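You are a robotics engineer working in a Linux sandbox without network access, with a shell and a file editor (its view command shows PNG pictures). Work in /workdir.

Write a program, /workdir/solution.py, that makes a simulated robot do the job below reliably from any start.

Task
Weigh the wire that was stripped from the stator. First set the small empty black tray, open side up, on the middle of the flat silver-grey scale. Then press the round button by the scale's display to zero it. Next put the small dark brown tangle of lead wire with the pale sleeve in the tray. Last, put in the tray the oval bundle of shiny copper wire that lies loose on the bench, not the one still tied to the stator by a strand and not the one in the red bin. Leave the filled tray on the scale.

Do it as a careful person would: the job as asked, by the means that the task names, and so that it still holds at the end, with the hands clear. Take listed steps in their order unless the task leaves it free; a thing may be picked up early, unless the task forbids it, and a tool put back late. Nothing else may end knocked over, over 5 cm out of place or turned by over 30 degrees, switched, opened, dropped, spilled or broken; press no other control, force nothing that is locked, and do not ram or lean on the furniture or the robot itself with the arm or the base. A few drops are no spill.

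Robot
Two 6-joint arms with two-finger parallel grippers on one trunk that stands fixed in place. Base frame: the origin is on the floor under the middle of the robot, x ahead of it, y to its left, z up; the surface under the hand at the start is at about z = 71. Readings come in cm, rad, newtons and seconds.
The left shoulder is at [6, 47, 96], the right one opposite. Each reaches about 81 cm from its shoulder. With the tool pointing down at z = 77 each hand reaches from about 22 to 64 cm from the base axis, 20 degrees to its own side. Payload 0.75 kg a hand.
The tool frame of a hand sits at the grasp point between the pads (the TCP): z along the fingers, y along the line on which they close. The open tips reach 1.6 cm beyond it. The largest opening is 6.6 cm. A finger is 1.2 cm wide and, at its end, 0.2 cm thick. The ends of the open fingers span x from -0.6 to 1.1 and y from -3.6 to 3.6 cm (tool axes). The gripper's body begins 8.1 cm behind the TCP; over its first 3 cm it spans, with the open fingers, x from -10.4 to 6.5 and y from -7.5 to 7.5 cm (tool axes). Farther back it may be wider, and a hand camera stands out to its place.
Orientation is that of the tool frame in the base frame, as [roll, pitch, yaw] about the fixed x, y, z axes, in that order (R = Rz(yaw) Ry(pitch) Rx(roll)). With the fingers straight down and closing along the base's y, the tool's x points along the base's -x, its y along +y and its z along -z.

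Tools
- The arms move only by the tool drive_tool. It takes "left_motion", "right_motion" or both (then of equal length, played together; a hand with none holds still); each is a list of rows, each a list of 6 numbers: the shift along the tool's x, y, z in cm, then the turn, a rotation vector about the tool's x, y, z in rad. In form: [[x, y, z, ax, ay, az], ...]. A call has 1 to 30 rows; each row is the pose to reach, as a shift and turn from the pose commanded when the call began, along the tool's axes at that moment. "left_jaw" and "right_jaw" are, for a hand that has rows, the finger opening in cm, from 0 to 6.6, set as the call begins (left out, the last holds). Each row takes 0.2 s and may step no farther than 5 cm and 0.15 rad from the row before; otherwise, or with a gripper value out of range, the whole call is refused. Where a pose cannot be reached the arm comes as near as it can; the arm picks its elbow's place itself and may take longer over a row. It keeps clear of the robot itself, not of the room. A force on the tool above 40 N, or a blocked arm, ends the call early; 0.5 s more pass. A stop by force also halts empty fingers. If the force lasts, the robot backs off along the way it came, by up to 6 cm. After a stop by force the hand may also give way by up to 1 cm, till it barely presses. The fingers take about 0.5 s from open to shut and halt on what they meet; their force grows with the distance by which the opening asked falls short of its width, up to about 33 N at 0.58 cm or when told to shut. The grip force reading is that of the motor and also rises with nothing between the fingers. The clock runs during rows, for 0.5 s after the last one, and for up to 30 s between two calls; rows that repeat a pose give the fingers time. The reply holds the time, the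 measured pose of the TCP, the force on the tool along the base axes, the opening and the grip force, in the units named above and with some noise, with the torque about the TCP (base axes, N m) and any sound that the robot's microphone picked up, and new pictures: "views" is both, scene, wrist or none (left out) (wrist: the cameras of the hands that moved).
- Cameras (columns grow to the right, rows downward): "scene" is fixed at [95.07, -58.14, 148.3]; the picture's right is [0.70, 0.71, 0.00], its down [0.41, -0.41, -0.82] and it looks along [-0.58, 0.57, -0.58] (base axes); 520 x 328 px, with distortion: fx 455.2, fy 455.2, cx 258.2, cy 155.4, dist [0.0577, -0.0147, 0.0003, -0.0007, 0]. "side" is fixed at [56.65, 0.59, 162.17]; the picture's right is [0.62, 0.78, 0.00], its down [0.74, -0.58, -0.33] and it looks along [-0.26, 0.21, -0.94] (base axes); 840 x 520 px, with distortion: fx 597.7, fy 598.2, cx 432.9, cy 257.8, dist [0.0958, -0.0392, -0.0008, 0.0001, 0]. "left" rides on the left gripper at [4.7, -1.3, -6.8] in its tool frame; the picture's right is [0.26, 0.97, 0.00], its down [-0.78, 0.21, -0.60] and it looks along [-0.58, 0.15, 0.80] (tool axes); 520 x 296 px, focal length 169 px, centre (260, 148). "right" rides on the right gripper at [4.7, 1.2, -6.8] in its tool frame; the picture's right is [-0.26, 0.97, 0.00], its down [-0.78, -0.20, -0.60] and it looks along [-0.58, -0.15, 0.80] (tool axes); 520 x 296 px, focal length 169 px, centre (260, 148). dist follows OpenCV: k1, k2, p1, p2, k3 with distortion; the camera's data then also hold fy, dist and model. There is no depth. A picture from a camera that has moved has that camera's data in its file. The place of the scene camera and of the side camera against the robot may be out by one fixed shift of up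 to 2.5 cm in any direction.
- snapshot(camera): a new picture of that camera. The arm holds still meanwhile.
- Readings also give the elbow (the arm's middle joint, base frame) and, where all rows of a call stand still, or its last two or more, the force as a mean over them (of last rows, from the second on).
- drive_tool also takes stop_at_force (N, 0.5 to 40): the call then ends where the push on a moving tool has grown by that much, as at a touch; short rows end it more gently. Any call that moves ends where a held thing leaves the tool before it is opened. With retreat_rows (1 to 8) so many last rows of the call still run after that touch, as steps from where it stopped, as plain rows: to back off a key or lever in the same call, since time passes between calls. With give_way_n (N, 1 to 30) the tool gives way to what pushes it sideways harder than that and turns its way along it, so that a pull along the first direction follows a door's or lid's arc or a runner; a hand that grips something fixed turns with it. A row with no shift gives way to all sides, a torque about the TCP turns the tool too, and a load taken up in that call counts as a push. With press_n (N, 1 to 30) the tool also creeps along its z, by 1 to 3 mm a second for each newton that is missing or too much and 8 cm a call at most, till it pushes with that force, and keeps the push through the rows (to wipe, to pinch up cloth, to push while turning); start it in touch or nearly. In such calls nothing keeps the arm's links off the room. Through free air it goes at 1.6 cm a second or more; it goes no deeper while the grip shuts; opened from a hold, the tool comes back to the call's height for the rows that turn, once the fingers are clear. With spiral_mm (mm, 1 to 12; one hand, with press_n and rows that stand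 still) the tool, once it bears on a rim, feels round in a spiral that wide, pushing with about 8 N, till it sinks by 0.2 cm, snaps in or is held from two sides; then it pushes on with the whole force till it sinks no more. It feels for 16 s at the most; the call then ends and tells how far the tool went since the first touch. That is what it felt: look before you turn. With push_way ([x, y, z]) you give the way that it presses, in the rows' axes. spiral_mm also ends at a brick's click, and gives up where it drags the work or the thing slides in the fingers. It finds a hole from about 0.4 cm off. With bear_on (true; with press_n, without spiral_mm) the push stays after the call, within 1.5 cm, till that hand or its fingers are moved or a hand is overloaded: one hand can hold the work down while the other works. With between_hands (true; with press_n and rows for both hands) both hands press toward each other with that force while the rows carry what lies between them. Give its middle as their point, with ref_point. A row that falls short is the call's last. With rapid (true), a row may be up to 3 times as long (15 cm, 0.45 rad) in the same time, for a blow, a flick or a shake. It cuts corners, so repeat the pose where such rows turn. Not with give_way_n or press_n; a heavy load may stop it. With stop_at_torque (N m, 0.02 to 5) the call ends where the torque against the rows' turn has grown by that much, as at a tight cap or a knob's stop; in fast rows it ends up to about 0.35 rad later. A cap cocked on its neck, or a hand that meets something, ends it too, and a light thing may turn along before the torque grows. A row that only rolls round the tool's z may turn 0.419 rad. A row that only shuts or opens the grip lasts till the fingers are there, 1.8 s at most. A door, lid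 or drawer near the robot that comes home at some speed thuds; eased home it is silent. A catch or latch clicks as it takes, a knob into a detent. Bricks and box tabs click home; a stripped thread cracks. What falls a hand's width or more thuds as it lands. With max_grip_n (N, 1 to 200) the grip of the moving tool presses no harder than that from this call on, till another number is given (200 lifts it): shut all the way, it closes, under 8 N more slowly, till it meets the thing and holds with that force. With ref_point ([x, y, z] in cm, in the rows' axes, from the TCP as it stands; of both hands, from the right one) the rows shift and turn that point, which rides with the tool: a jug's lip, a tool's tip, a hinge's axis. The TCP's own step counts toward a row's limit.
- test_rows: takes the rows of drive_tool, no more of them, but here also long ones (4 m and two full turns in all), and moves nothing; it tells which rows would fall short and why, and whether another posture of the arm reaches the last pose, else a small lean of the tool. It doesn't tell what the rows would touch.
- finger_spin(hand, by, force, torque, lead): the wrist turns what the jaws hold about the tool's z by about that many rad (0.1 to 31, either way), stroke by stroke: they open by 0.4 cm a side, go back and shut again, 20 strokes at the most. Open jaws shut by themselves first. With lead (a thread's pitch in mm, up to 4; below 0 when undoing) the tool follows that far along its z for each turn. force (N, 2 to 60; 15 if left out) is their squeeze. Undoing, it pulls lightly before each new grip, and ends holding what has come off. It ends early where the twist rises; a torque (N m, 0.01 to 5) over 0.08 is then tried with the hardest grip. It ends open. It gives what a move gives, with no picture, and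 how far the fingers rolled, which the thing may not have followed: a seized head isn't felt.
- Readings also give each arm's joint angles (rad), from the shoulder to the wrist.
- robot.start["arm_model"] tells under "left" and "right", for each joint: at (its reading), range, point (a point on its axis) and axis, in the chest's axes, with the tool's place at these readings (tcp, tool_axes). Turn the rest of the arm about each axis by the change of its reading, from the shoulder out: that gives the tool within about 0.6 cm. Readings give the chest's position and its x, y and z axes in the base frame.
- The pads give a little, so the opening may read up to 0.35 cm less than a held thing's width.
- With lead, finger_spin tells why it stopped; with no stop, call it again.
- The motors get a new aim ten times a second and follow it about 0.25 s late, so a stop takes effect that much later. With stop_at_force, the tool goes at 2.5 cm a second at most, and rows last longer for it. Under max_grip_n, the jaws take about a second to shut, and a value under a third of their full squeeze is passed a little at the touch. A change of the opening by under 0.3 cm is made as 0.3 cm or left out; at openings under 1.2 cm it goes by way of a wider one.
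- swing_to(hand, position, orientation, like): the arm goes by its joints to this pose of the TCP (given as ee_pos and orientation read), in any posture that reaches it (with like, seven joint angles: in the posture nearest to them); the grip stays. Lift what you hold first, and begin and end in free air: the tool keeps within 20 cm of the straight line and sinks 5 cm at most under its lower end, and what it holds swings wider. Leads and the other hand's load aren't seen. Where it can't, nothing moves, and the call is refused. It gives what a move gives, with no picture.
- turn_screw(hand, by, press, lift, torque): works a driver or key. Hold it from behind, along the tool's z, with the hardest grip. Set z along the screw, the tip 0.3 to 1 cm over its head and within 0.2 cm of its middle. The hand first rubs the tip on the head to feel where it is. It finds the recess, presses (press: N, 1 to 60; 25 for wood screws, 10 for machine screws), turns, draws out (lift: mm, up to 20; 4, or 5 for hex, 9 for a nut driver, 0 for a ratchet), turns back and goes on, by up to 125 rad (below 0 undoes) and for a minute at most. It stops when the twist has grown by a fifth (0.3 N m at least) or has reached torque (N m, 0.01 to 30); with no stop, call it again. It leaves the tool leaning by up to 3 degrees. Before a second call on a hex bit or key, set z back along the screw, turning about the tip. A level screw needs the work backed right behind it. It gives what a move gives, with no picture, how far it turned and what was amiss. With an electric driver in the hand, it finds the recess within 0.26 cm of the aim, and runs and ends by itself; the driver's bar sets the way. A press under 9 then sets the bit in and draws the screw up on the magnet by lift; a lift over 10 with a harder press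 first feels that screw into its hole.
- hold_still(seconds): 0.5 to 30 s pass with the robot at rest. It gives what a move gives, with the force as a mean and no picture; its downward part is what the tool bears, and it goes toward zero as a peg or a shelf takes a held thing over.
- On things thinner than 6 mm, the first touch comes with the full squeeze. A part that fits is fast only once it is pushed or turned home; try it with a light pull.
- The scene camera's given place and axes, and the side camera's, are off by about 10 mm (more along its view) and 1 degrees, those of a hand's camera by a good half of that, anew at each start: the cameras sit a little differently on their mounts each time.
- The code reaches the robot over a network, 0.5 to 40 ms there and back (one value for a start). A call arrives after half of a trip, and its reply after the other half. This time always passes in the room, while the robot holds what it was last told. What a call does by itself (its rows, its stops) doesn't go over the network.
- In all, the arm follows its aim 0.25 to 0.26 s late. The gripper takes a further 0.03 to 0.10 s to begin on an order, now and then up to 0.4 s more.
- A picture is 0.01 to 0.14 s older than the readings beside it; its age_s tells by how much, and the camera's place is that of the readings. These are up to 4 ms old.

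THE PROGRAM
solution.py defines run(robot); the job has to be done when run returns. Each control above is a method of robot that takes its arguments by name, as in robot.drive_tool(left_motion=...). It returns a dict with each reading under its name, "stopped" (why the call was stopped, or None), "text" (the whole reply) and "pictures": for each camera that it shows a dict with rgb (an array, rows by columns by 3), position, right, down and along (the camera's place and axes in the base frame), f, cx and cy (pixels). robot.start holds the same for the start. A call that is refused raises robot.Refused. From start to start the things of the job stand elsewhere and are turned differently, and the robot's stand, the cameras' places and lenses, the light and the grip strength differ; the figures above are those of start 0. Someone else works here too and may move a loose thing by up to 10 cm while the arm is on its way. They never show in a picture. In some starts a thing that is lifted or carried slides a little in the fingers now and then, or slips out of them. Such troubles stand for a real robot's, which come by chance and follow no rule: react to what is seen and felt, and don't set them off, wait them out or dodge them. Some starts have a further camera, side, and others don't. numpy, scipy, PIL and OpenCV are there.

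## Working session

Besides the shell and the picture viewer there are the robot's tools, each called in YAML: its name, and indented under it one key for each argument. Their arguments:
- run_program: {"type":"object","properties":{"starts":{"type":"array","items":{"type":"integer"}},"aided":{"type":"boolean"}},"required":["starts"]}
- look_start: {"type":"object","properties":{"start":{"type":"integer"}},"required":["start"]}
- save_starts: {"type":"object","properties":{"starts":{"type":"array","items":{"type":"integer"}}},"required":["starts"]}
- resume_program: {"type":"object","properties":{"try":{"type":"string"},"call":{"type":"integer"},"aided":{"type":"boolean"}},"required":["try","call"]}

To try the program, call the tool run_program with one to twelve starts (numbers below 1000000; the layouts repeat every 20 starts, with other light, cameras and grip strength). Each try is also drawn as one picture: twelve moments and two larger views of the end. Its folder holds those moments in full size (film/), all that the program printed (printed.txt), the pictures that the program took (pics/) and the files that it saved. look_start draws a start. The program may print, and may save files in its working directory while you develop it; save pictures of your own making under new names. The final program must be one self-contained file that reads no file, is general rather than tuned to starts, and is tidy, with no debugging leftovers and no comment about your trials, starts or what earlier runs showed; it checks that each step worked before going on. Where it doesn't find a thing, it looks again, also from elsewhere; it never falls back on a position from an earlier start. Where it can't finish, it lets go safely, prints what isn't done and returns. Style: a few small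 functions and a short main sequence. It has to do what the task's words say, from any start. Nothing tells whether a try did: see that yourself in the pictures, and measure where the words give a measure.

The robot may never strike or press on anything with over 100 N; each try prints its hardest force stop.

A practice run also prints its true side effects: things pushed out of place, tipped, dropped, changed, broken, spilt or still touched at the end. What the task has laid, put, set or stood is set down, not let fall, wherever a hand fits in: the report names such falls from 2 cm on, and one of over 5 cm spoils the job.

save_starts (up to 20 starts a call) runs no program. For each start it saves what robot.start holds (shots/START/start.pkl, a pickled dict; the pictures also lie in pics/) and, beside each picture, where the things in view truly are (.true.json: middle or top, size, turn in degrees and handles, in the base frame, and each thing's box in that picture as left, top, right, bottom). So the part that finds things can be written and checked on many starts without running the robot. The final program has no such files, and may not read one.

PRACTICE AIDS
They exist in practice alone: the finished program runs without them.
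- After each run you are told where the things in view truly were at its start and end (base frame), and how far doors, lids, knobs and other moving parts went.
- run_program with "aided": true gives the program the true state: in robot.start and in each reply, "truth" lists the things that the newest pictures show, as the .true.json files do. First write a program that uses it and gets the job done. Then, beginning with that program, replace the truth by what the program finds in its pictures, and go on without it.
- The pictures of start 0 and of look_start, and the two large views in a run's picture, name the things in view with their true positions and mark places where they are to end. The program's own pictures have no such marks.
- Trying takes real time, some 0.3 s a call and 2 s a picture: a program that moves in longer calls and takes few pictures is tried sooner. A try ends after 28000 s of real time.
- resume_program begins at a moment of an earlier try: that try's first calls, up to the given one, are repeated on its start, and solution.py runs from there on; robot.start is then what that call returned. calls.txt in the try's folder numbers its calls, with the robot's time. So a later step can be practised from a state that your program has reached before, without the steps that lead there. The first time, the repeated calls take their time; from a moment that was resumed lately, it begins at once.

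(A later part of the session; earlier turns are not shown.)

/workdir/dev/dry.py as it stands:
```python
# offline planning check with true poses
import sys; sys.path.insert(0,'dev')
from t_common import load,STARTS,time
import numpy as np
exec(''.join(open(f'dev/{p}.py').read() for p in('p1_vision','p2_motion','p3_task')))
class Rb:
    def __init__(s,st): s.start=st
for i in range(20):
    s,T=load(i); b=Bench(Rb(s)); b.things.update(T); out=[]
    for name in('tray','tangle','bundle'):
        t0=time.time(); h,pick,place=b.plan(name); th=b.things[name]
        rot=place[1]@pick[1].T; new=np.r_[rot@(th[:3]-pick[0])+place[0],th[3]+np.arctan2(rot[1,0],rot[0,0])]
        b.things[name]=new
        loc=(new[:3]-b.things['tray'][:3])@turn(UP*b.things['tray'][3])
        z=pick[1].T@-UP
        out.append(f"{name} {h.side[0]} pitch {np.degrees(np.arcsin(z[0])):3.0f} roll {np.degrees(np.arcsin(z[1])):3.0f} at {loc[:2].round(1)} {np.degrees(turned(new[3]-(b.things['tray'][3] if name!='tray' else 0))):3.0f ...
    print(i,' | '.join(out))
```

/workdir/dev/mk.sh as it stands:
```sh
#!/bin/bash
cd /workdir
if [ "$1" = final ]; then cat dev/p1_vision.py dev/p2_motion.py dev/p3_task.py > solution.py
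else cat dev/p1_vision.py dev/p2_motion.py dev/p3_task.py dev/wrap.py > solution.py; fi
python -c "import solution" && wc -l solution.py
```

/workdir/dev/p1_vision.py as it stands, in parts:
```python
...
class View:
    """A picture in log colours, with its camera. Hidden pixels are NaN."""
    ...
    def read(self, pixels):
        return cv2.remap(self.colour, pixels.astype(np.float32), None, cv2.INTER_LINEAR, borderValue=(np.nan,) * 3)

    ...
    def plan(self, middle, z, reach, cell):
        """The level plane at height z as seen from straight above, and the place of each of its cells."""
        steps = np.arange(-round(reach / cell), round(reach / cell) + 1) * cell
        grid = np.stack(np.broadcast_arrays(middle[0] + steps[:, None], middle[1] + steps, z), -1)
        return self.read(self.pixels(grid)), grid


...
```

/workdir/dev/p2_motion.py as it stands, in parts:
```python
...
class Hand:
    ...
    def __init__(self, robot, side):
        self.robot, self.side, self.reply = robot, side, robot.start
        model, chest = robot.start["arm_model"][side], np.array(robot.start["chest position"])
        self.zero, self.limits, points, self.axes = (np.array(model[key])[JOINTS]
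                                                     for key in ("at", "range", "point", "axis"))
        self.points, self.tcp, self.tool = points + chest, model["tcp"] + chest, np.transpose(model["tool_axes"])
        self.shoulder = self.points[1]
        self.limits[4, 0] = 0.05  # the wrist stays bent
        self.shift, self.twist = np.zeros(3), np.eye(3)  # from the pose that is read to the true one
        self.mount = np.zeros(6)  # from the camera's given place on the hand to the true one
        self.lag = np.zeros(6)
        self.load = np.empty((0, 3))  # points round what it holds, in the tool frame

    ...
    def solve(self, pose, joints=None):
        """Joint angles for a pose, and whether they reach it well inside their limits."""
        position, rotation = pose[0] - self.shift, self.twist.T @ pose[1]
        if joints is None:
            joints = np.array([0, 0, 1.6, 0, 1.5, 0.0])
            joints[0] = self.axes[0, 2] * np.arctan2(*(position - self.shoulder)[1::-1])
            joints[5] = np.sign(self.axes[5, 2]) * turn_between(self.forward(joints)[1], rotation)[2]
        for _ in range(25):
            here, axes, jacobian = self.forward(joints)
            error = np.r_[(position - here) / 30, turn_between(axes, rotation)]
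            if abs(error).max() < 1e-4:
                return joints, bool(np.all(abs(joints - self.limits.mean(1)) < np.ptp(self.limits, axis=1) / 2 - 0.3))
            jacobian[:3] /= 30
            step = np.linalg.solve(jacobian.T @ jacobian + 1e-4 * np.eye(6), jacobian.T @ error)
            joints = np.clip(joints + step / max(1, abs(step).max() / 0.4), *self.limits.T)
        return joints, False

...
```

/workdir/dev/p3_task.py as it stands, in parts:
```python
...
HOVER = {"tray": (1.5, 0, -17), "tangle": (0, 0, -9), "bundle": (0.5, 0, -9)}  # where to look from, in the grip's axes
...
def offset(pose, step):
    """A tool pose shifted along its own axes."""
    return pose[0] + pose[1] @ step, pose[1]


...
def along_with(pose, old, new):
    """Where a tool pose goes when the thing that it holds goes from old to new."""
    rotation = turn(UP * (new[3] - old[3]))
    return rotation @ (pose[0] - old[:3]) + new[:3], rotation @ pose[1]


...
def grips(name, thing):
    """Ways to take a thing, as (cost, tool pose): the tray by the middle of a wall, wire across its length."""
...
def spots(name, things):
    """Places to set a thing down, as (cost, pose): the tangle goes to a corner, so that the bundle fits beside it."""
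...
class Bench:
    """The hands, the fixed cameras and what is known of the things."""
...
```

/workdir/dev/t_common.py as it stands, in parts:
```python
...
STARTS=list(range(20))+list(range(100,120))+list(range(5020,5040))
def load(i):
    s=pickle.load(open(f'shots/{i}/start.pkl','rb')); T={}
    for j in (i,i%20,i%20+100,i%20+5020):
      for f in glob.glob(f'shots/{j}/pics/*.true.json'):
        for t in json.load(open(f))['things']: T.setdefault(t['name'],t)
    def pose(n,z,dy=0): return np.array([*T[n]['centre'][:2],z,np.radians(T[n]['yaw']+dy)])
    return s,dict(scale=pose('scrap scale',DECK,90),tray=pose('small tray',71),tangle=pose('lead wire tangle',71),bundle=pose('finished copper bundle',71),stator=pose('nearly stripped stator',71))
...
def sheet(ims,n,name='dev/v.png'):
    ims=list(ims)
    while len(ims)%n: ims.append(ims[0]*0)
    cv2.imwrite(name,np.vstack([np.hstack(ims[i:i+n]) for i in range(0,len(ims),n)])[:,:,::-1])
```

```bash
cd /workdir; cat > dev/dry2.py <<'EOF'
import sys; sys.path.insert(0,'dev')
from t_common import load,STARTS,time
import numpy as np
exec(''.join(open(f'dev/{p}.py').read() for p in('p1_vision','p2_motion','p3_task')))
class Rb:
    def __init__(s,st): s.start=st
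i=int(sys.argv[1]); s,T=load(i); b=Bench(Rb(s)); b.things.update(T); print(T)
for h in b.hands:
  for c,pick in grips('tray',T['tray']):
    q,ok=h.solve(pick); q2,ok2=h.solve(offset(pick,HOVER['tray']))
    pl=[h.solve(along_with(pick,T['tray'],sp)) for _,sp in spots('tray',b.things)]
    if any(p[1] for p in pl): print(h.side,round(c,2),pick[0],pick[1][:,2],q,ok,q2,ok2,[p[1] for p in pl])
EOF
python dev/dry2.py 1
```

```text
{'scale': array([46. ,  8. , 72.8,  0. ]), 'tray': array([ 41.1 , -13.6 ,  71.  ,   2.95]), 'tangle': array([51.9, 50.2, 71. , -0.8]), 'bundle': array([51.  , 24.1 , 71.  , -1.59]), 'stator': array([33.3 , 30.6 , 71.  , -0.93])}
left 0.25 [ 39.37 -19.69  73.39] [ 0.24 -0.05 -0.97] [ 1.16  1.22  0.03 -0.18  1.44 -2.17] False [ 1.19  1.02  0.5  -0.18  1.48 -2.13] False [False, True, False, False]
left 0.0 [ 39.48 -19.71  73.42] [ 0.  0. -1.] [ 1.11  1.22  0.03 -0.    1.59 -2.23] False [ 1.09  1.03  0.47 -0.    1.62 -2.24] False [True, True, False, False]
left 0.25 [ 39.62 -19.74  73.6 ] [-0.24  0.05 -0.97] [ 1.05  1.22  0.03  0.15  1.75 -2.27] False [ 1.    1.03  0.45  0.12  1.76 -2.33] False [True, False, False, False]
left 1.0 [ 39.79 -19.77  73.67] [-0.47  0.09 -0.88] [ 1.    1.1   0.6   0.35  1.39 -2.36] False [ 0.93  1.03  0.45  0.2   1.87 -2.4 ] False [True, False, False, False]
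left 2.25 [ 39.92 -19.8   73.64] [-0.67  0.13 -0.73] [ 0.97  1.03  0.58  0.36  1.74 -2.42] False [ 0.88  1.03  0.46  0.26  1.95 -2.44] False [True, False, False, False]
left 0.25 [ 33.82 -12.73  73.39] [ 0.05  0.24 -0.97] [ 1.18  1.22  0.03 -0.12  1.79 -0.6 ] False [ 1.2   1.03  0.48 -0.11  1.82 -0.57] False [False, True, False, False]
left 0.0 [ 33.84 -12.62  73.42] [ 0.  0. -1.] [ 1.13  1.22  0.03 -0.    1.6  -0.63] False [ 1.12  0.99  0.52 -0.    1.62 -0.64] False [False, True, True, False]
left 0.25 [ 33.87 -12.48  73.6 ] [-0.05 -0.24 -0.97] [ 1.09  1.22  0.03  0.16  1.6  -0.66] False [ 1.02  0.92  0.66  0.17  1.38 -0.76] True [False, False, True, False]
left 1.0 [ 33.9  -12.31  73.67] [-0.09 -0.47 -0.88] [ 1.03  1.18  0.75  0.43  0.87 -0.95] False [ 0.91  0.67  1.25  0.47  0.93 -1.08] True [False, False, True, False]
left 2.25 [ 33.93 -12.18  73.64] [-0.13 -0.67 -0.73] [ 0.98  1.11  1.01  0.91  0.65 -1.43] False [ 0.79  0.62  1.56  0.98  0.75 -1.65] True [False, False, True, False]
left 0.25 [41.78 -7.3  73.39] [ 0.24 -0.05 -0.97] [ 1.05  1.22  0.03 -0.19  1.65 -2.32] False [ 1.08  1.14  0.22 -0.19  1.62 -2.28] False [False, False, True, False]
left 0.0 [41.89 -7.33 73.42] [ 0.  0. -1.] [ 0.99  1.22  0.03 -0.    1.6  -2.35] False [ 0.97  1.    0.51 -0.    1.62 -2.36] False [False, False, True, True]
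left 0.25 [42.03 -7.35 73.6 ] [-0.24  0.05 -0.97] [ 0.93  1.22  0.03  0.15  1.77 -2.38] False [ 0.88  1.03  0.48  0.12  1.79 -2.45] False [False, False, False, True]
left 1.0 [42.2  -7.38 73.67] [-0.47  0.09 -0.88] [ 0.89  1.22  0.03  0.28  1.93 -2.41] False [ 0.81  1.03  0.47  0.2   1.92 -2.52] False [False, False, False, True]
left 2.25 [42.33 -7.41 73.64] [-0.67  0.13 -0.73] [ 0.85  1.22  0.03  0.39  2.09 -2.42] False [ 0.76  1.03  0.48  0.25  2.01 -2.57] False [False, False, False, True]
left 0.25 [ 48.17 -15.52  73.39] [ 0.05  0.24 -0.97] [ 1.02  1.22  0.03 -0.13  1.77 -0.75] False [ 1.04  1.03  0.45 -0.11  1.78 -0.72] False [True, False, False, False]
left 0.0 [ 48.2  -15.41  73.42] [ 0.  0. -1.] [ 0.98  1.22  0.03 -0.    1.59 -0.79] False [ 0.96  1.03  0.47 -0.    1.63 -0.8 ] False [True, False, False, True]
left 0.25 [ 48.22 -15.27  73.6 ] [-0.05 -0.24 -0.97] [ 0.93  1.22  0.03  0.16  1.42 -0.84] False [ 0.86  1.02  0.51  0.17  1.44 -0.91] False [False, False, False, True]
left 1.0 [ 48.25 -15.1   73.67] [-0.09 -0.47 -0.88] [ 0.87  1.22  0.03  0.36  1.25 -0.93] False [ 0.76  1.03  0.58  0.41  1.26 -1.07] False [False, False, False, True]
left 2.25 [ 48.28 -14.97  73.64] [-0.13 -0.67 -0.73] [ 0.82  1.22  0.13  0.63  1.06 -1.11] False [ 0.65  1.14  0.55  0.72  1.18 -1.3 ] False [False, False, False, True]
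left 0.25 [ 40.42 -19.9   73.39] [-0.24  0.05 -0.97] [1.05 1.22 0.03 0.15 1.75 0.87] False [1.02 1.03 0.45 0.13 1.77 0.83] False [True, False, False, False]
left 0.0 [ 40.31 -19.87  73.42] [ 0.  0. -1.] [1.1  1.22 0.03 0.   1.59 0.9 ] False [1.11 1.03 0.47 0.   1.62 0.92] False [True, True, False, False]
left 0.25 [ 40.17 -19.85  73.6 ] [ 0.24 -0.05 -0.97] [ 1.15  1.22  0.03 -0.18  1.44  0.96] False [ 1.22  1.02  0.51 -0.18  1.47  1.03] False [False, True, False, False]
left 1.0 [ 40.   -19.82  73.67] [ 0.47 -0.09 -0.88] [ 1.21  1.22  0.03 -0.39  1.3   1.05] False [ 1.33  1.03  0.57 -0.43  1.32  1.2 ] False [False, True, False, False]
left 2.25 [ 39.87 -19.79  73.64] [ 0.67 -0.13 -0.73] [ 1.26  1.22  0.09 -0.65  1.16  1.2 ] False [ 1.44  1.22  0.03 -0.69  1.46  1.23] False [False, True, False, False]
left 0.25 [ 34.03 -11.68  73.39] [-0.05 -0.24 -0.97] [1.08 1.22 0.25 0.16 1.3  2.43] False [1.05 1.12 0.26 0.16 1.58 2.44] False [False, False, True, False]
left 0.0 [ 34.   -11.79  73.42] [ 0.  0. -1.] [1.13 1.22 0.03 0.   1.6  2.5 ] False [1.14 1.   0.51 0.   1.62 2.52] False [False, True, True, False]
left 0.25 [ 33.98 -11.93  73.6 ] [ 0.05  0.24 -0.97] [ 1.17  1.22  0.03 -0.13  1.79  2.53] False [ 1.21  1.03  0.48 -0.1   1.8   2.59] False [False, True, False, False]
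left 1.0 [ 33.95 -12.1   73.67] [ 0.09  0.47 -0.88] [ 1.21  1.22  0.03 -0.23  1.97  2.55] False [ 1.27  1.03  0.47 -0.16  1.94  2.64] False [False, True, False, False]
left 2.25 [ 33.92 -12.23  73.64] [ 0.13  0.67 -0.73] [ 1.24  1.22  0.03 -0.31  2.14  2.56] False [ 1.31  1.03  0.47 -0.2   2.    2.67] False [False, True, False, False]
left 0.25 [42.83 -7.51 73.39] [-0.24  0.05 -0.97] [0.93 1.22 0.03 0.15 1.77 0.75] False [0.9  1.02 0.49 0.13 1.8  0.71] False [False, False, False, True]
left 0.0 [42.72 -7.49 73.42] [ 0.  0. -1.] [0.98 1.22 0.03 0.   1.6  0.79] False [0.99 0.99 0.52 0.   1.62 0.8 ] False [False, False, True, True]
left 0.25 [42.58 -7.46 73.6 ] [ 0.24 -0.05 -0.97] [ 1.04  1.22  0.03 -0.19  1.55  0.83] False [ 1.11  1.02  0.46 -0.2   1.5   0.91] False [False, False, True, False]
left 1.0 [42.41 -7.43 73.67] [ 0.47 -0.09 -0.88] [ 1.1   1.22  0.61 -0.46  1.01  1.1 ] False [ 1.24  0.76  1.09 -0.49  1.08  1.23] True [False, False, True, False]
left 2.25 [42.28 -7.4  73.64] [ 0.67 -0.13 -0.73] [ 1.15  1.18  0.87 -0.87  0.82  1.49] False [ 1.36  0.73  1.36 -0.89  0.94  1.68] True [False, False, True, False]
left 0.25 [ 48.38 -14.47  73.39] [-0.05 -0.24 -0.97] [0.92 1.22 0.03 0.16 1.41 2.29] False [0.89 1.02 0.5  0.16 1.45 2.26] False [False, False, False, True]
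left 0.0 [ 48.36 -14.58  73.42] [ 0.  0. -1.] [0.97 1.22 0.03 0.   1.59 2.35] False [0.98 1.03 0.47 0.   1.62 2.36] False [True, False, False, True]
left 0.25 [ 48.33 -14.72  73.6 ] [ 0.05  0.24 -0.97] [ 1.01  1.22  0.03 -0.13  1.77  2.38] False [ 1.06  1.03  0.45 -0.11  1.78  2.44] False [True, False, False, False]
left 1.0 [ 48.3  -14.89  73.67] [ 0.09  0.47 -0.88] [ 1.06  1.03  0.59 -0.24  1.59  2.47] False [ 1.12  1.03  0.45 -0.18  1.89  2.49] False [True, False, False, False]
left 2.25 [ 48.27 -15.02  73.64] [ 0.13  0.67 -0.73] [ 1.09  1.03  0.57 -0.31  1.79  2.51] False [ 1.17  1.03  0.45 -0.22  1.98  2.53] False [True, False, False, False]
```

```bash
cd /workdir; python - <<'EOF'
s=open('dev/p2_motion.py').read()
s=s.replace("        self.limits[4, 0] = 0.05  # the wrist stays bent\n","        self.limits += [0.08, -0.08]\n        self.limits[[2, 4], 0] = 0.3  # elbow and wrist stay bent\n")
s=s.replace("return joints, bool(np.all(abs(joints - self.limits.mean(1)) < np.ptp(self.limits, axis=1) / 2 - 0.3))","return joints, True")
s=s.replace("and whether they reach it well inside their limits","and whether they reach it")
open('dev/p2_motion.py','w').write(s)
s=open('dev/dry.py').read()
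s=s.replace("t0=time.time(); h,pick,place=b.plan(name); th=b.things[name]","""t0=time.time()
        try: h,pick,place=b.plan(name)
        except Failed as e: out.append(str(e)); break
        th=b.things[name]""")
open('dev/dry.py','w').write(s)
EOF
python dev/dry.py
```

```text
0 tray l pitch -14 roll   0 at [0. 0.] -90 1.2s | tangle l pitch   0 roll  11 at [-3.6 -2.8] -45 0.6s | bundle l pitch   0 roll  11 at [0.  1.3]   0 1.0s
1 tray r pitch  29 roll   0 at [0. 0.] -90 2.2s | tangle l pitch -14 roll   0 at [-3.6  2.8] -45 1.2s | bundle l pitch   0 roll  11 at [2. 0.]  45 0.8s
2 tray r pitch   0 roll   0 at [0. 0.]  90 0.4s | tangle l pitch -14 roll   0 at [-3.6  2.8] -45 1.0s | bundle l pitch  13 roll -23 at [1. 0.]  45 0.6s
3 tray r pitch  29 roll   0 at [0. 0.] -90 2.5s | tangle l pitch -14 roll   0 at [-3.6  2.8] -45 0.8s | bundle l pitch   0 roll  23 at [1. 0.]  45 0.6s
4 tray r pitch -14 roll   0 at [0. 0.]  90 1.5s | tangle l pitch   0 roll -11 at [-3.6  2.8]   0 1.5s | bundle l pitch   0 roll  11 at [1. 0.] -90 0.7s
5 tray r pitch  29 roll   0 at [0. 0.]  90 2.3s | tangle l pitch -14 roll   0 at [-3.6 -2.8]  45 0.9s | bundle l pitch -14 roll   0 at [2. 0.] -45 0.4s
6 tray l pitch   0 roll   0 at [0. 0.] -90 0.7s | tangle l pitch -14 roll   0 at [-3.6  2.8] -45 0.6s | bundle l pitch -14 roll   0 at [1. 0.]  90 0.5s
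7 tray r pitch   0 roll   0 at [0. 0.]  90 0.3s | tangle l pitch -14 roll   0 at [-3.6 -2.8]  45 0.9s | bundle l pitch   0 roll   0 at [ 2.  -1.3] -45 0.9s
8 tray r pitch -14 roll   0 at [0. 0.] -90 1.2s | tangle l pitch -14 roll   0 at [3.6 2.8]  45 0.5s | bundle l pitch  13 roll -23 at [-1.  -1.3]   0 0.4s
9 tray r pitch  29 roll   0 at [0. 0.] -90 1.2s | tangle l pitch -14 roll   0 at [3.6 2.8]  45 0.6s | bundle l pitch   0 roll   0 at [-2. -0.] -45 0.4s
10 tray r pitch   0 roll   0 at [0. 0.] -90 0.2s | tangle l pitch   0 roll -11 at [ 3.6 -2.8]   0 1.2s | bundle l pitch   0 roll -23 at [-2.  0.] -90 1.1s
11 tray r pitch -14 roll   0 at [0. 0.]  90 0.9s | tangle l pitch -14 roll   0 at [-3.6 -2.8]  45 0.6s | bundle l pitch  29 roll   0 at [2. 0.] -45 0.3s
12 tray r pitch -14 roll   0 at [0. 0.]  90 0.8s | tangle l pitch -14 roll -11 at [3.6 2.8] -90 0.3s | bundle l pitch  14 roll  11 at [-1. -0.] -45 0.4s
13 tray r pitch   0 roll   0 at [0. 0.]  90 0.2s | tangle l pitch -14 roll   0 at [-3.6 -2.8]  45 0.4s | bundle l pitch  29 roll   0 at [ 2.  -1.3] -45 0.3s
14 tray r pitch -14 roll   0 at [0. 0.] -90 1.1s | tangle l pitch -14 roll   0 at [-3.6  2.8] -45 0.7s | bundle l pitch -13 roll -23 at [ 1.  -1.3]   0 0.7s
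15 tray r pitch  29 roll   0 at [0. 0.] -90 1.6s | tangle l pitch -14 roll   0 at [-3.6 -2.8]  45 0.5s | bundle l pitch   0 roll   0 at [ 2. -0.] -45 0.3s
16 tray r pitch   0 roll   0 at [0. 0.] -90 0.1s | tangle l pitch   0 roll -11 at [-3.6 -2.8] -45 0.4s | bundle l pitch   0 roll   0 at [1. 0.] -90 0.3s
17 tray r pitch   0 roll   0 at [0. 0.]  90 0.2s | tangle l pitch -14 roll   0 at [-3.6 -2.8]  45 0.5s | bundle l pitch   0 roll   0 at [ 2.  -1.3] -45 0.5s
18 tray r pitch   0 roll   0 at [0. 0.]  90 0.2s | tangle l pitch   0 roll -11 at [-3.6 -2.8] -45 0.3s | bundle l pitch   0 roll   0 at [1. 0.] -90 0.3s
19 tray r pitch   0 roll   0 at [0. 0.]  90 0.1s | tangle l pitch -14 roll   0 at [ 3.6 -2.8] -45 0.5s | bundle l pitch -14 roll  11 at [-2. -0.]  45 0.3s
```

```bash
cd /workdir; dev/mk.sh
```

```text
801 solution.py
```

run_program:
  starts: [7]
  aided: true

```text
start 7: the program ran to its end; ended at 131 s after 68 calls; force stops 0; side effects: none; picture: runs/007_start7/film.png
truly, at the start (base frame, cm): small tray middle [31.1, -17.2, 72.5], turned 82.0 degrees; scrap scale pan top [42.8, 3.0, 72.8], turned -90.0 degrees; scrap scale tare button middle [32.4, -2.5, 72.9], slid to -0.0 (shut 0.0, open 0.2); lead wire tangle middle [45.6, 33.5, 72.2], turned 126.0 degrees; finished copper bundle middle [46.0, 20.0, 73.3], turned 0.0 degrees; copper wire middle [30.7, 19.3, 77.1]; terminal winding frame middle [31.6, 28.1, 79.2], turned -53.0 degrees; nearly stripped stator middle [28.3, 25.6, 79.1], turned -53.0 degrees; plain winding frame middle [25.0, 23.1, 79.1], turned -53.0 degrees; scrap scale middle [41.0, 3.0, 71.9], turned -90.0 degrees; broken plastic piece middle [59.4, 18.8, 72.8], turned -80.0 degrees; copper wire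 ball middle [17.1, 13.7, 72.8], turned -62.0 degrees; broken plastic piece middle [62.6, 9.6, 72.8], turned 50.0 degrees; broken plastic piece middle [66.4, 21.1, 72.7], turned 110.0 degrees; plywood board middle [62.6, 2.3, 71.6], turned -89.0 degrees; spring clip middle [56.3, -19.2, 72.6], turned -60.0 degrees
truly, at the end (base frame, cm): small tray middle [42.4, 5.3, 74.3], turned -88.0 degrees; scrap scale pan top [42.8, 3.0, 72.8], turned -90.0 degrees; scrap scale tare button middle [32.4, -2.5, 72.9], slid to -0.0 (shut 0.0, open 0.2); lead wire tangle middle [45.0, 2.0, 74.4], turned -44.0 degrees; finished copper bundle middle [46.0, 20.0, 73.3], turned 0.0 degrees; scrap scale middle [41.0, 3.0, 71.9], turned -90.0 degrees; broken plastic piece middle [62.6, 9.6, 72.8], turned 50.0 degrees; copper wire middle [30.7, 19.3, 77.1]; plywood board middle [62.6, 2.3, 71.6], turned -89.0 degrees; broken plastic piece middle [59.4, 18.8, 72.8], turned -80.0 degrees; terminal winding frame middle [31.6, 28.1, 79.2], turned -53.0 degrees; nearly stripped stator middle [28.3, 25.6, 79.1], turned -53.0 degrees; plain winding frame middle [25.0, 23.1, 79.1], turned -53.0 degrees; broken plastic piece middle [70.3, 3.4, 72.9], turned -150.0 degrees; broken plastic piece middle [68.9, 15.0, 72.9], turned -10.0 degrees; long bolt middle [26.6, -41.2, 71.4], turned 132.0 degrees
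truly, parts that move: scrap scale tare button slides from 0 (shut) to 2 (open) mm: -0 at the start, -0 to 2 on the way, -0 at the end; pliers handle turns from 0 (shut) to 32 (open) degrees: 0 at the start, 0 to 0 on the way, 0 at the end
, 0.8, 78.5] -45.0 2
#57 t114 l carry/travel 36 to [45.71  1.3  79.39] err [0.09 0.1  0.03] deg [0.4 0.  0.3] F [ 7.5 -9.3 -4.7] gap 2.1
#58 t115 l carry/move 1 to [45.71  1.3  79.39] err [-0.09 -0.09 -0.07] deg [-0.   0.2 -0.6] F [ 14.9 -18.9  -5.1] gap 2.1
   TRUTH lead wire tangle [45.3, 0.4, 74.5] -45.0 3
#60 t118 l carry/move 8 to [45.71  1.3  74.67] err [ 0.14 -0.26  0.72] deg [-0.3 -0.7  0. ] F [-13.8  17.8   8.7] gap 2.1
#61 t119 l carry/move 2 to [45.71  1.3  74.67] err [ 0.23 -0.33  0.66] deg [-0.8 -0.5 -0.3] F [ 0.7  0.2 10.5] gap 2.1
#62 t120 l carry/move 2 to [45.71  1.3  74.67] err [ 0.2  -0.25  0.55] deg [-0.7 -0.5 -0.1] F [  9.6 -12.5  12.5] gap 2.1
   TRUTH small tray [43.2, 4.2, 74.3] -89.0 0
   TRUTH lead wire tangle [45.8, 0.8, 74.4] -44.0 0
#63 grip 3.6 -> 3.57 0.1
   TRUTH small tray [42.4, 5.3, 74.3] -88.0 0
   TRUTH lead wire tangle [45.0, 2.0, 74.4] -44.0 0
#64 t124 l carry/move 6 to [44.47  2.5  81.75] err [-0.25  0.68 -2.19] deg [1.9 1.4 0.3] F [ 15.4 -17.9  -7.6] gap 3.59
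#65 t125 l carry/move 2 to [44.47  2.5  81.75] err [ 0.06 -0.05  0.34] deg [ 0.  -0.1 -0.1] F [ 10.  -10.7  -5.8] gap 3.59
#66 grip 6.6 -> 6.59 0.1
#67 t131 l carry/look_at/bring/travel 17 to [47.65  6.22 92.8 ] err [-0.2  -0.02  0.02] deg [-0.1  0.3  0.1] F [-23.8  24.8  -6.3] gap 6.59
find tangle carry None
Not done: not seen
Traceback (most recent call last):
  File "solution.py", line 797, in run
    try: _run(_Proxy(robot))
         ~~~~^^^^^^^^^^^^^^^
  File "solution.py", line 743, in run
    bench.park(*bench.hands)
    ~~~~~~~~~~^^^^^^^^^^^^^^
  File "solution.py", line 580, in park
    self.travel(hand, (home, pointing(0)))
    ~~~~~~~~~~~^^^^^^^^^^^^^^^^^^^^^^^^^^^
  File "solution.py", line 573, in travel
    best = next(self.ranked(options, hand.reading("finger_gap"), ignore, 0.5), None)
  File "solution.py", line 537, in ranked
    solids = [(ConvexHull(placed(part, pose)).equations, SHAPES[name][1] + extra)
                          ~~~~~~^^^^^^^^^^^^
  File "solution.py", line 44, in placed
    return np.asarray(points) @ turn(UP * pose[3]).T + pose[:3]
                                          ~~~~^^^
TypeError: 'NoneType' object is not subscriptable

things {'bench': array([ 0.,  0., 71.,  0.]), 'plinth': array([ 0.84,  0.82, 71.  ,  0.  ]), 'scale': array([41.52,  3.73, 72.8 , -0.31]), 'bundle': array([  46.3 ,   21.04,   71.  , -176.56]), 'stator': array([ 28.94,  26.4 ,  71.  , -53.31]), 'tray': array([43.28,  4.44, 72.8 , 90.89])} cpu 8.6
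```

```bash
cd /workdir; cat runs/007_start7/printed.txt | head -110; cat > dev/lv.py <<'EOF'
import sys,pickle,glob; sys.path.insert(0,'dev')
from t_common import *
def unpack(d):
    v=View.__new__(View); v.__dict__.update({k:x for k,x in d.items() if k not in('rgb','hid')})
    v.colour=np.log(d['rgb'].astype(np.float32)+10); h=np.unpackbits(d['hid'])[:v.colour[...,0].size].reshape(v.colour.shape[:2])>0
    v.colour[h]=np.nan; return v
def log(r): return pickle.load(open(glob.glob(f'runs/{r}*/**/log.pkl',recursive=True)[0],'rb'))
def views(r): return [e for e in log(r) if e['kind']=='view']
if __name__=='__main__':
    V=views(sys.argv[1]); ims=[]
    sel=[int(a) for a in sys.argv[2:]] or range(len(V))
    for k in sel:
        e=V[k]; im=cv2.resize(e['view']['rgb'],(520,296)).copy()
        cv2.putText(im,f"{k} #{e['n']} {e['tag']} {e['who']}",(3,290),0,.5,(255,255,0),1); ims.append(im)
    sheet(ims,3)
EOF
python dev/lv.py 007_start7
```

```text
camera left True [-0.75 -0.14  0.84  0.   -0.01 -0.  ]
camera right True [ 0.    0.43  0.44 -0.    0.   -0.  ]
#3 t3 l survey/park/travel 11 to [ 33.    44.65 102.  ] err [ 0.05 -0.02  0.02] deg [-0.9 -0.3  0.1] F [13.4 -2.2  2. ] gap 6.59
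#4 t7 r survey/park/travel 12 to [ 33.   -44.65 102.  ] err [-0.03 -0.07 -0.07] deg [ 0.7 -0.1 -0. ] F [11.8  1.6  4.4] gap 6.59
#7 t12 r survey/look_at/bring/travel 17 to [36.33  0.73 94.8 ] err [ 0.08 -0.06 -0.99] deg [-1.2  0.2 -0.1] F [-16.3 -24.2  -6.2] gap 6.59
calibrated right [ 0.73  0.51 -0.28] [-1.01 -1.52  1.17]
#9 t16 r survey/look_at/bring/park/travel 17 to [ 33.73 -44.14 101.72] err [-0.09 -0.1  -0.01] deg [ 1.5 -0.1  0.4] F [8.7 1.  0.3] gap 6.59
#10 t20 l survey/look_at/bring/travel 15 to [35.52  3.73 94.8 ] err [-0.06  0.18 -1.13] deg [1.2 0.4 0. ] F [-13.4  21.2  -5.1] gap 6.59
calibrated left [0.84 0.82 0.29] [ 3.18  0.69 -3.45]
find tray survey [ 31.39 -16.57  71.    81.85]
find tangle survey [ 46.61  34.15  71.   112.2 ]
find bundle survey [  46.3    21.04   71.   -176.56]
plan tray right pick [ 37.7  -17.05  73.42] z [ 0.  0. -1.] x [-0.14 -0.99  0.  ] place [37.01  3.33 75.22] z [ 0.  0. -1.] x [0.01 1.   0.  ]
#12 t25 l carry/approach/bring/park/travel 15 to [ 33.84  45.47 102.29] err [-0.16  0.07  0.26] deg [-1.2 -0.1 -0.2] F [ 2.9 -1.8 -7.8] gap 6.59
#13 t29 r carry/approach/bring/travel 18 to [ 37.48 -18.53  90.42] err [ 0.22 -0.12 -0.57] deg [-0.9  0.  -0.5] F [-10.   -9.7  -0.7] gap 6.59
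find tray carry/approach [ 31.72 -16.28  71.    80.29]
#15 grip 3.6 -> 3.59 0.0
#16 t33 r carry/move 5 to [ 38.01 -16.93  78.42] err [-0.17  0.05  0.18] deg [-0.1  0.4  0.4] F [-8.4 -8.3  4.1] gap 3.59
#17 t35 r carry/move 6 to [ 38.01 -16.93  73.42] err [0.01 0.02 0.07] deg [ 0.2 -0.2 -0. ] F [-4.1 -4.3  5.2] gap 3.59
#19 grip 0.0 -> 0.36 25.0
   TRUTH small tray [30.9, -17.5, 75.7] 82.0 1
#20 t38 r carry/move 4 to [ 38.01 -16.93  77.02] err [-0.06 -0.24 -0.33] deg [-0.7  0.4  0.1] F [-0.1 -0.8 -9.8] gap 0.36
   TRUTH small tray [42.5, 3.0, 75.8] -70.0 1
   TRUTH small tray [42.7, 3.5, 75.6] -90.0 2
#23 t47 r carry/travel 37 to [37.01  3.33 77.02] err [-0.04 -0.04 -0.15] deg [-0.3  0.1 -0.2] F [-3.9 -6.9  2.8] gap 0.36
#24 t48 r carry/move 1 to [37.01  3.33 77.02] err [-0.13 -0.06 -0.28] deg [-0.3  0.3  0. ] F [ 4.7  6.7 -5.9] gap 0.36
   TRUTH small tray [42.7, 3.8, 74.3] -89.0 0
#26 t50 r carry/move 3 to [37.01  3.33 74.92] err [-0.02  0.22  0.57] deg [ 0.3 -0.1  0.2] F [-10.5 -17.2   6.9] gap 0.36
#27 grip 1.86 -> 1.85 0.1
#28 t53 r carry/move 6 to [37.01  3.33 82.22] err [ 0.    0.11 -0.19] deg [ 0.1  0.  -0. ] F [ 0.6  0.  -7.2] gap 1.85
#29 grip 6.6 -> 6.59 0.0
#30 t62 r carry/look_at/bring/travel 26 to [38.99  1.22 92.8 ] err [ 0.12 -0.12  0.38] deg [ 0.1 -0.2 -0.3] F [-16.8 -23.4  -4.5] gap 6.59
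find tray carry [43.28  4.44 72.8  90.89]
#32 t64 r tare/bring/travel 7 to [33.31 -1.73 82.57] err [-0.14 -0.03 -0.28] deg [-0.2  0.2  0.4] F [11.7 19.4 -4.4] gap 6.59
calibrated right [ 0.59  0.68 -0.37] [-1.21 -1.95  2.54]
#34 grip 0.0 -> 0.0 19.1
#35 t68 r tare/move 5 to [33.31 -1.73 76.57] err [ 0.18 -0.02  0.16] deg [ 0.  -0.1  0.2] F [2.4 2.7 4.4] gap 0.0
   #37 STOP None {}
#37 t70 r tare/move 8 to [33.31 -1.73 73.57] err [-0.05  0.05  0.89] deg [ 0.2 -0.1  0. ] F [-0.5 -1.8 18.1] gap 0.0
#39 t72 r tare/move 7 to [33.31 -1.73 82.57] err [-0.08 -0.19 -1.3 ] deg [-0.4  0.  -0.4] F [-0.2 -0.8 -7.6] gap 0.0
#40 t73 r tare/move 2 to [33.31 -1.73 82.57] err [-0.06  0.08  0.09] deg [ 0.   0.3 -0.1] F [ 0.1 -0.9 -8.4] gap 0.0
#41 grip 6.6 -> 6.57 0.1
plan tangle left pick [46.39 34.69 72.79] z [ 0.09 -0.23 -0.97] x [ 0.37 -0.9   0.25] place [45.71  1.3  74.97] z [ 0.18 -0.17 -0.97] x [ 0.7  -0.67  0.25]
#43 t81 r carry/approach/bring/park/travel 17 to [ 33.59 -43.97 101.63] err [-0.08 -0.22 -0.12] deg [ 1.4 -0.5 -0.1] F [-0.2  0.8 -8.6] gap 6.57
#44 t87 l carry/approach/bring/travel 25 to [45.55 36.75 81.51] err [ 0.04  0.23 -0.25] deg [0.2 0.3 0.1] F [-9.2  3.3  4.4] gap 6.59
find tangle carry/approach [ 46.65  35.26  71.   132.78]
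plan tangle left pick [47.05 34.83 72.79] z [-0.17  0.18 -0.97] x [-0.66  0.71  0.25] place [45.71  1.3  74.97] z [ 0.18 -0.17 -0.97] x [ 0.7  -0.67  0.25]
#47 t97 l carry/approach/bring/travel 35 to [48.56 33.2  81.51] err [-0.07  0.07 -0.12] deg [ 0.1  0.4 -0.4] F [11.6 -4.7 -4.6] gap 6.59
find tangle carry/approach [ 46.55  34.87  71.   122.21]
#49 grip 5.0 -> 5.0 0.0
#50 t100 l carry/move 3 to [47.52 33.32 77.64] err [ 0.14 -0.09  0.34] deg [-0.4 -0.4 -0. ] F [ 5.2 -1.3  4.9] gap 5.0
#51 t102 l carry/move 6 to [46.86 34.37 72.79] err [ 0.08 -0.2   0.14] deg [-0.1 -0.1 -0.1] F [ 5.7 -3.3  8.3] gap 4.98
   TRUTH lead wire tangle [46.1, 33.8, 72.2] 121.0 1
#53 grip 0.0 -> 2.1 25.1
   TRUTH lead wire tangle [45.7, 33.9, 78.3] 121.0 2
#54 t106 l carry/move 7 to [46.86 34.37 79.39] err [-0.2   0.03 -0.36] deg [0.3 0.6 0.1] F [-0.6 -0.5 -8. ] gap 2.1
   TRUTH lead wire tangle [48.3, 4.0, 78.3] -29.0 2
   TRUTH lead wire tangle [45.3, 0.8, 78.5] -45.0 2
#57 t114 l carry/travel 36 to [45.71  1.3  79.39] err [0.09 0.1  0.03] deg [0.4 0.  0.3] F [ 7.5 -9.3 -4.7] gap 2.1
#58 t115 l carry/move 1 to [45.71  1.3  79.39] err [-0.09 -0.09 -0.07] deg [-0.   0.2 -0.6] F [ 14.9 -18.9  -5.1] gap 2.1
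   TRUTH lead wire tangle [45.3, 0.4, 74.5] -45.0 3
#60 t118 l carry/move 8 to [45.71  1.3  74.67] err [ 0.14 -0.26  0.72] deg [-0.3 -0.7  0. ] F [-13.8  17.8   8.7] gap 2.1
#61 t119 l carry/move 2 to [45.71  1.3  74.67] err [ 0.23 -0.33  0.66] deg [-0.8 -0.5 -0.3] F [ 0.7  0.2 10.5] gap 2.1
#62 t120 l carry/move 2 to [45.71  1.3  74.67] err [ 0.2  -0.25  0.55] deg [-0.7 -0.5 -0.1] F [  9.6 -12.5  12.5] gap 2.1
   TRUTH small tray [43.2, 4.2, 74.3] -89.0 0
   TRUTH lead wire tangle [45.8, 0.8, 74.4] -44.0 0
#63 grip 3.6 -> 3.57 0.1
   TRUTH small tray [42.4, 5.3, 74.3] -88.0 0
   TRUTH lead wire tangle [45.0, 2.0, 74.4] -44.0 0
#64 t124 l carry/move 6 to [44.47  2.5  81.75] err [-0.25  0.68 -2.19] deg [1.9 1.4 0.3] F [ 15.4 -17.9  -7.6] gap 3.59
#65 t125 l carry/move 2 to [44.47  2.5  81.75] err [ 0.06 -0.05  0.34] deg [ 0.  -0.1 -0.1] F [ 10.  -10.7  -5.8] gap 3.59
#66 grip 6.6 -> 6.59 0.1
#67 t131 l carry/look_at/bring/travel 17 to [47.65  6.22 92.8 ] err [-0.2  -0.02  0.02] deg [-0.1  0.3  0.1] F [-23.8  24.8  -6.3] gap 6.59
find tangle carry None
Not done: not seen
Traceback (most recent call last):
  File "solution.py", line 797, in run
    try: _run(_Proxy(robot))
         ~~~~^^^^^^^^^^^^^^^
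  File "solution.py", line 743, in run
    bench.park(*bench.hands)
    ~~~~~~~~~~^^^^^^^^^^^^^^
  File "solution.py", line 580, in park
    self.travel(hand, (home, pointing(0)))
    ~~~~~~~~~~~^^^^^^^^^^^^^^^^^^^^^^^^^^^
  File "solution.py", line 573, in travel
    best = next(self.ranked(options, hand.reading("finger_gap"), ignore, 0.5), None)
  File "solution.py", line 537, in ranked
    solids = [(ConvexHull(placed(part, pose)).equations, SHAPES[name][1] + extra)
                          ~~~~~~^^^^^^^^^^^^
  File "solution.py", line 44, in placed
    return np.asarray(points) @ turn(UP * pose[3]).T + pose[:3]
                                          ~~~~^^^
TypeError: 'NoneType' object is not subscriptable

things {'bench': array([ 0.,  0., 71.,  0.]), 'plinth': array([ 0.84,  0.82, 71.  ,  0.  ]), 'scale': array([41.52,  3.73, 72.8 , -0.31]), 'bundle': array([  46.3 ,   21.04,   71.  , -176.56]), 'stator': array([ 28.94,  26.4 ,  71.  , -53.31]), 'tray': array([43.28,  4.44, 72.8 , 90.89])} cpu 8.6
```

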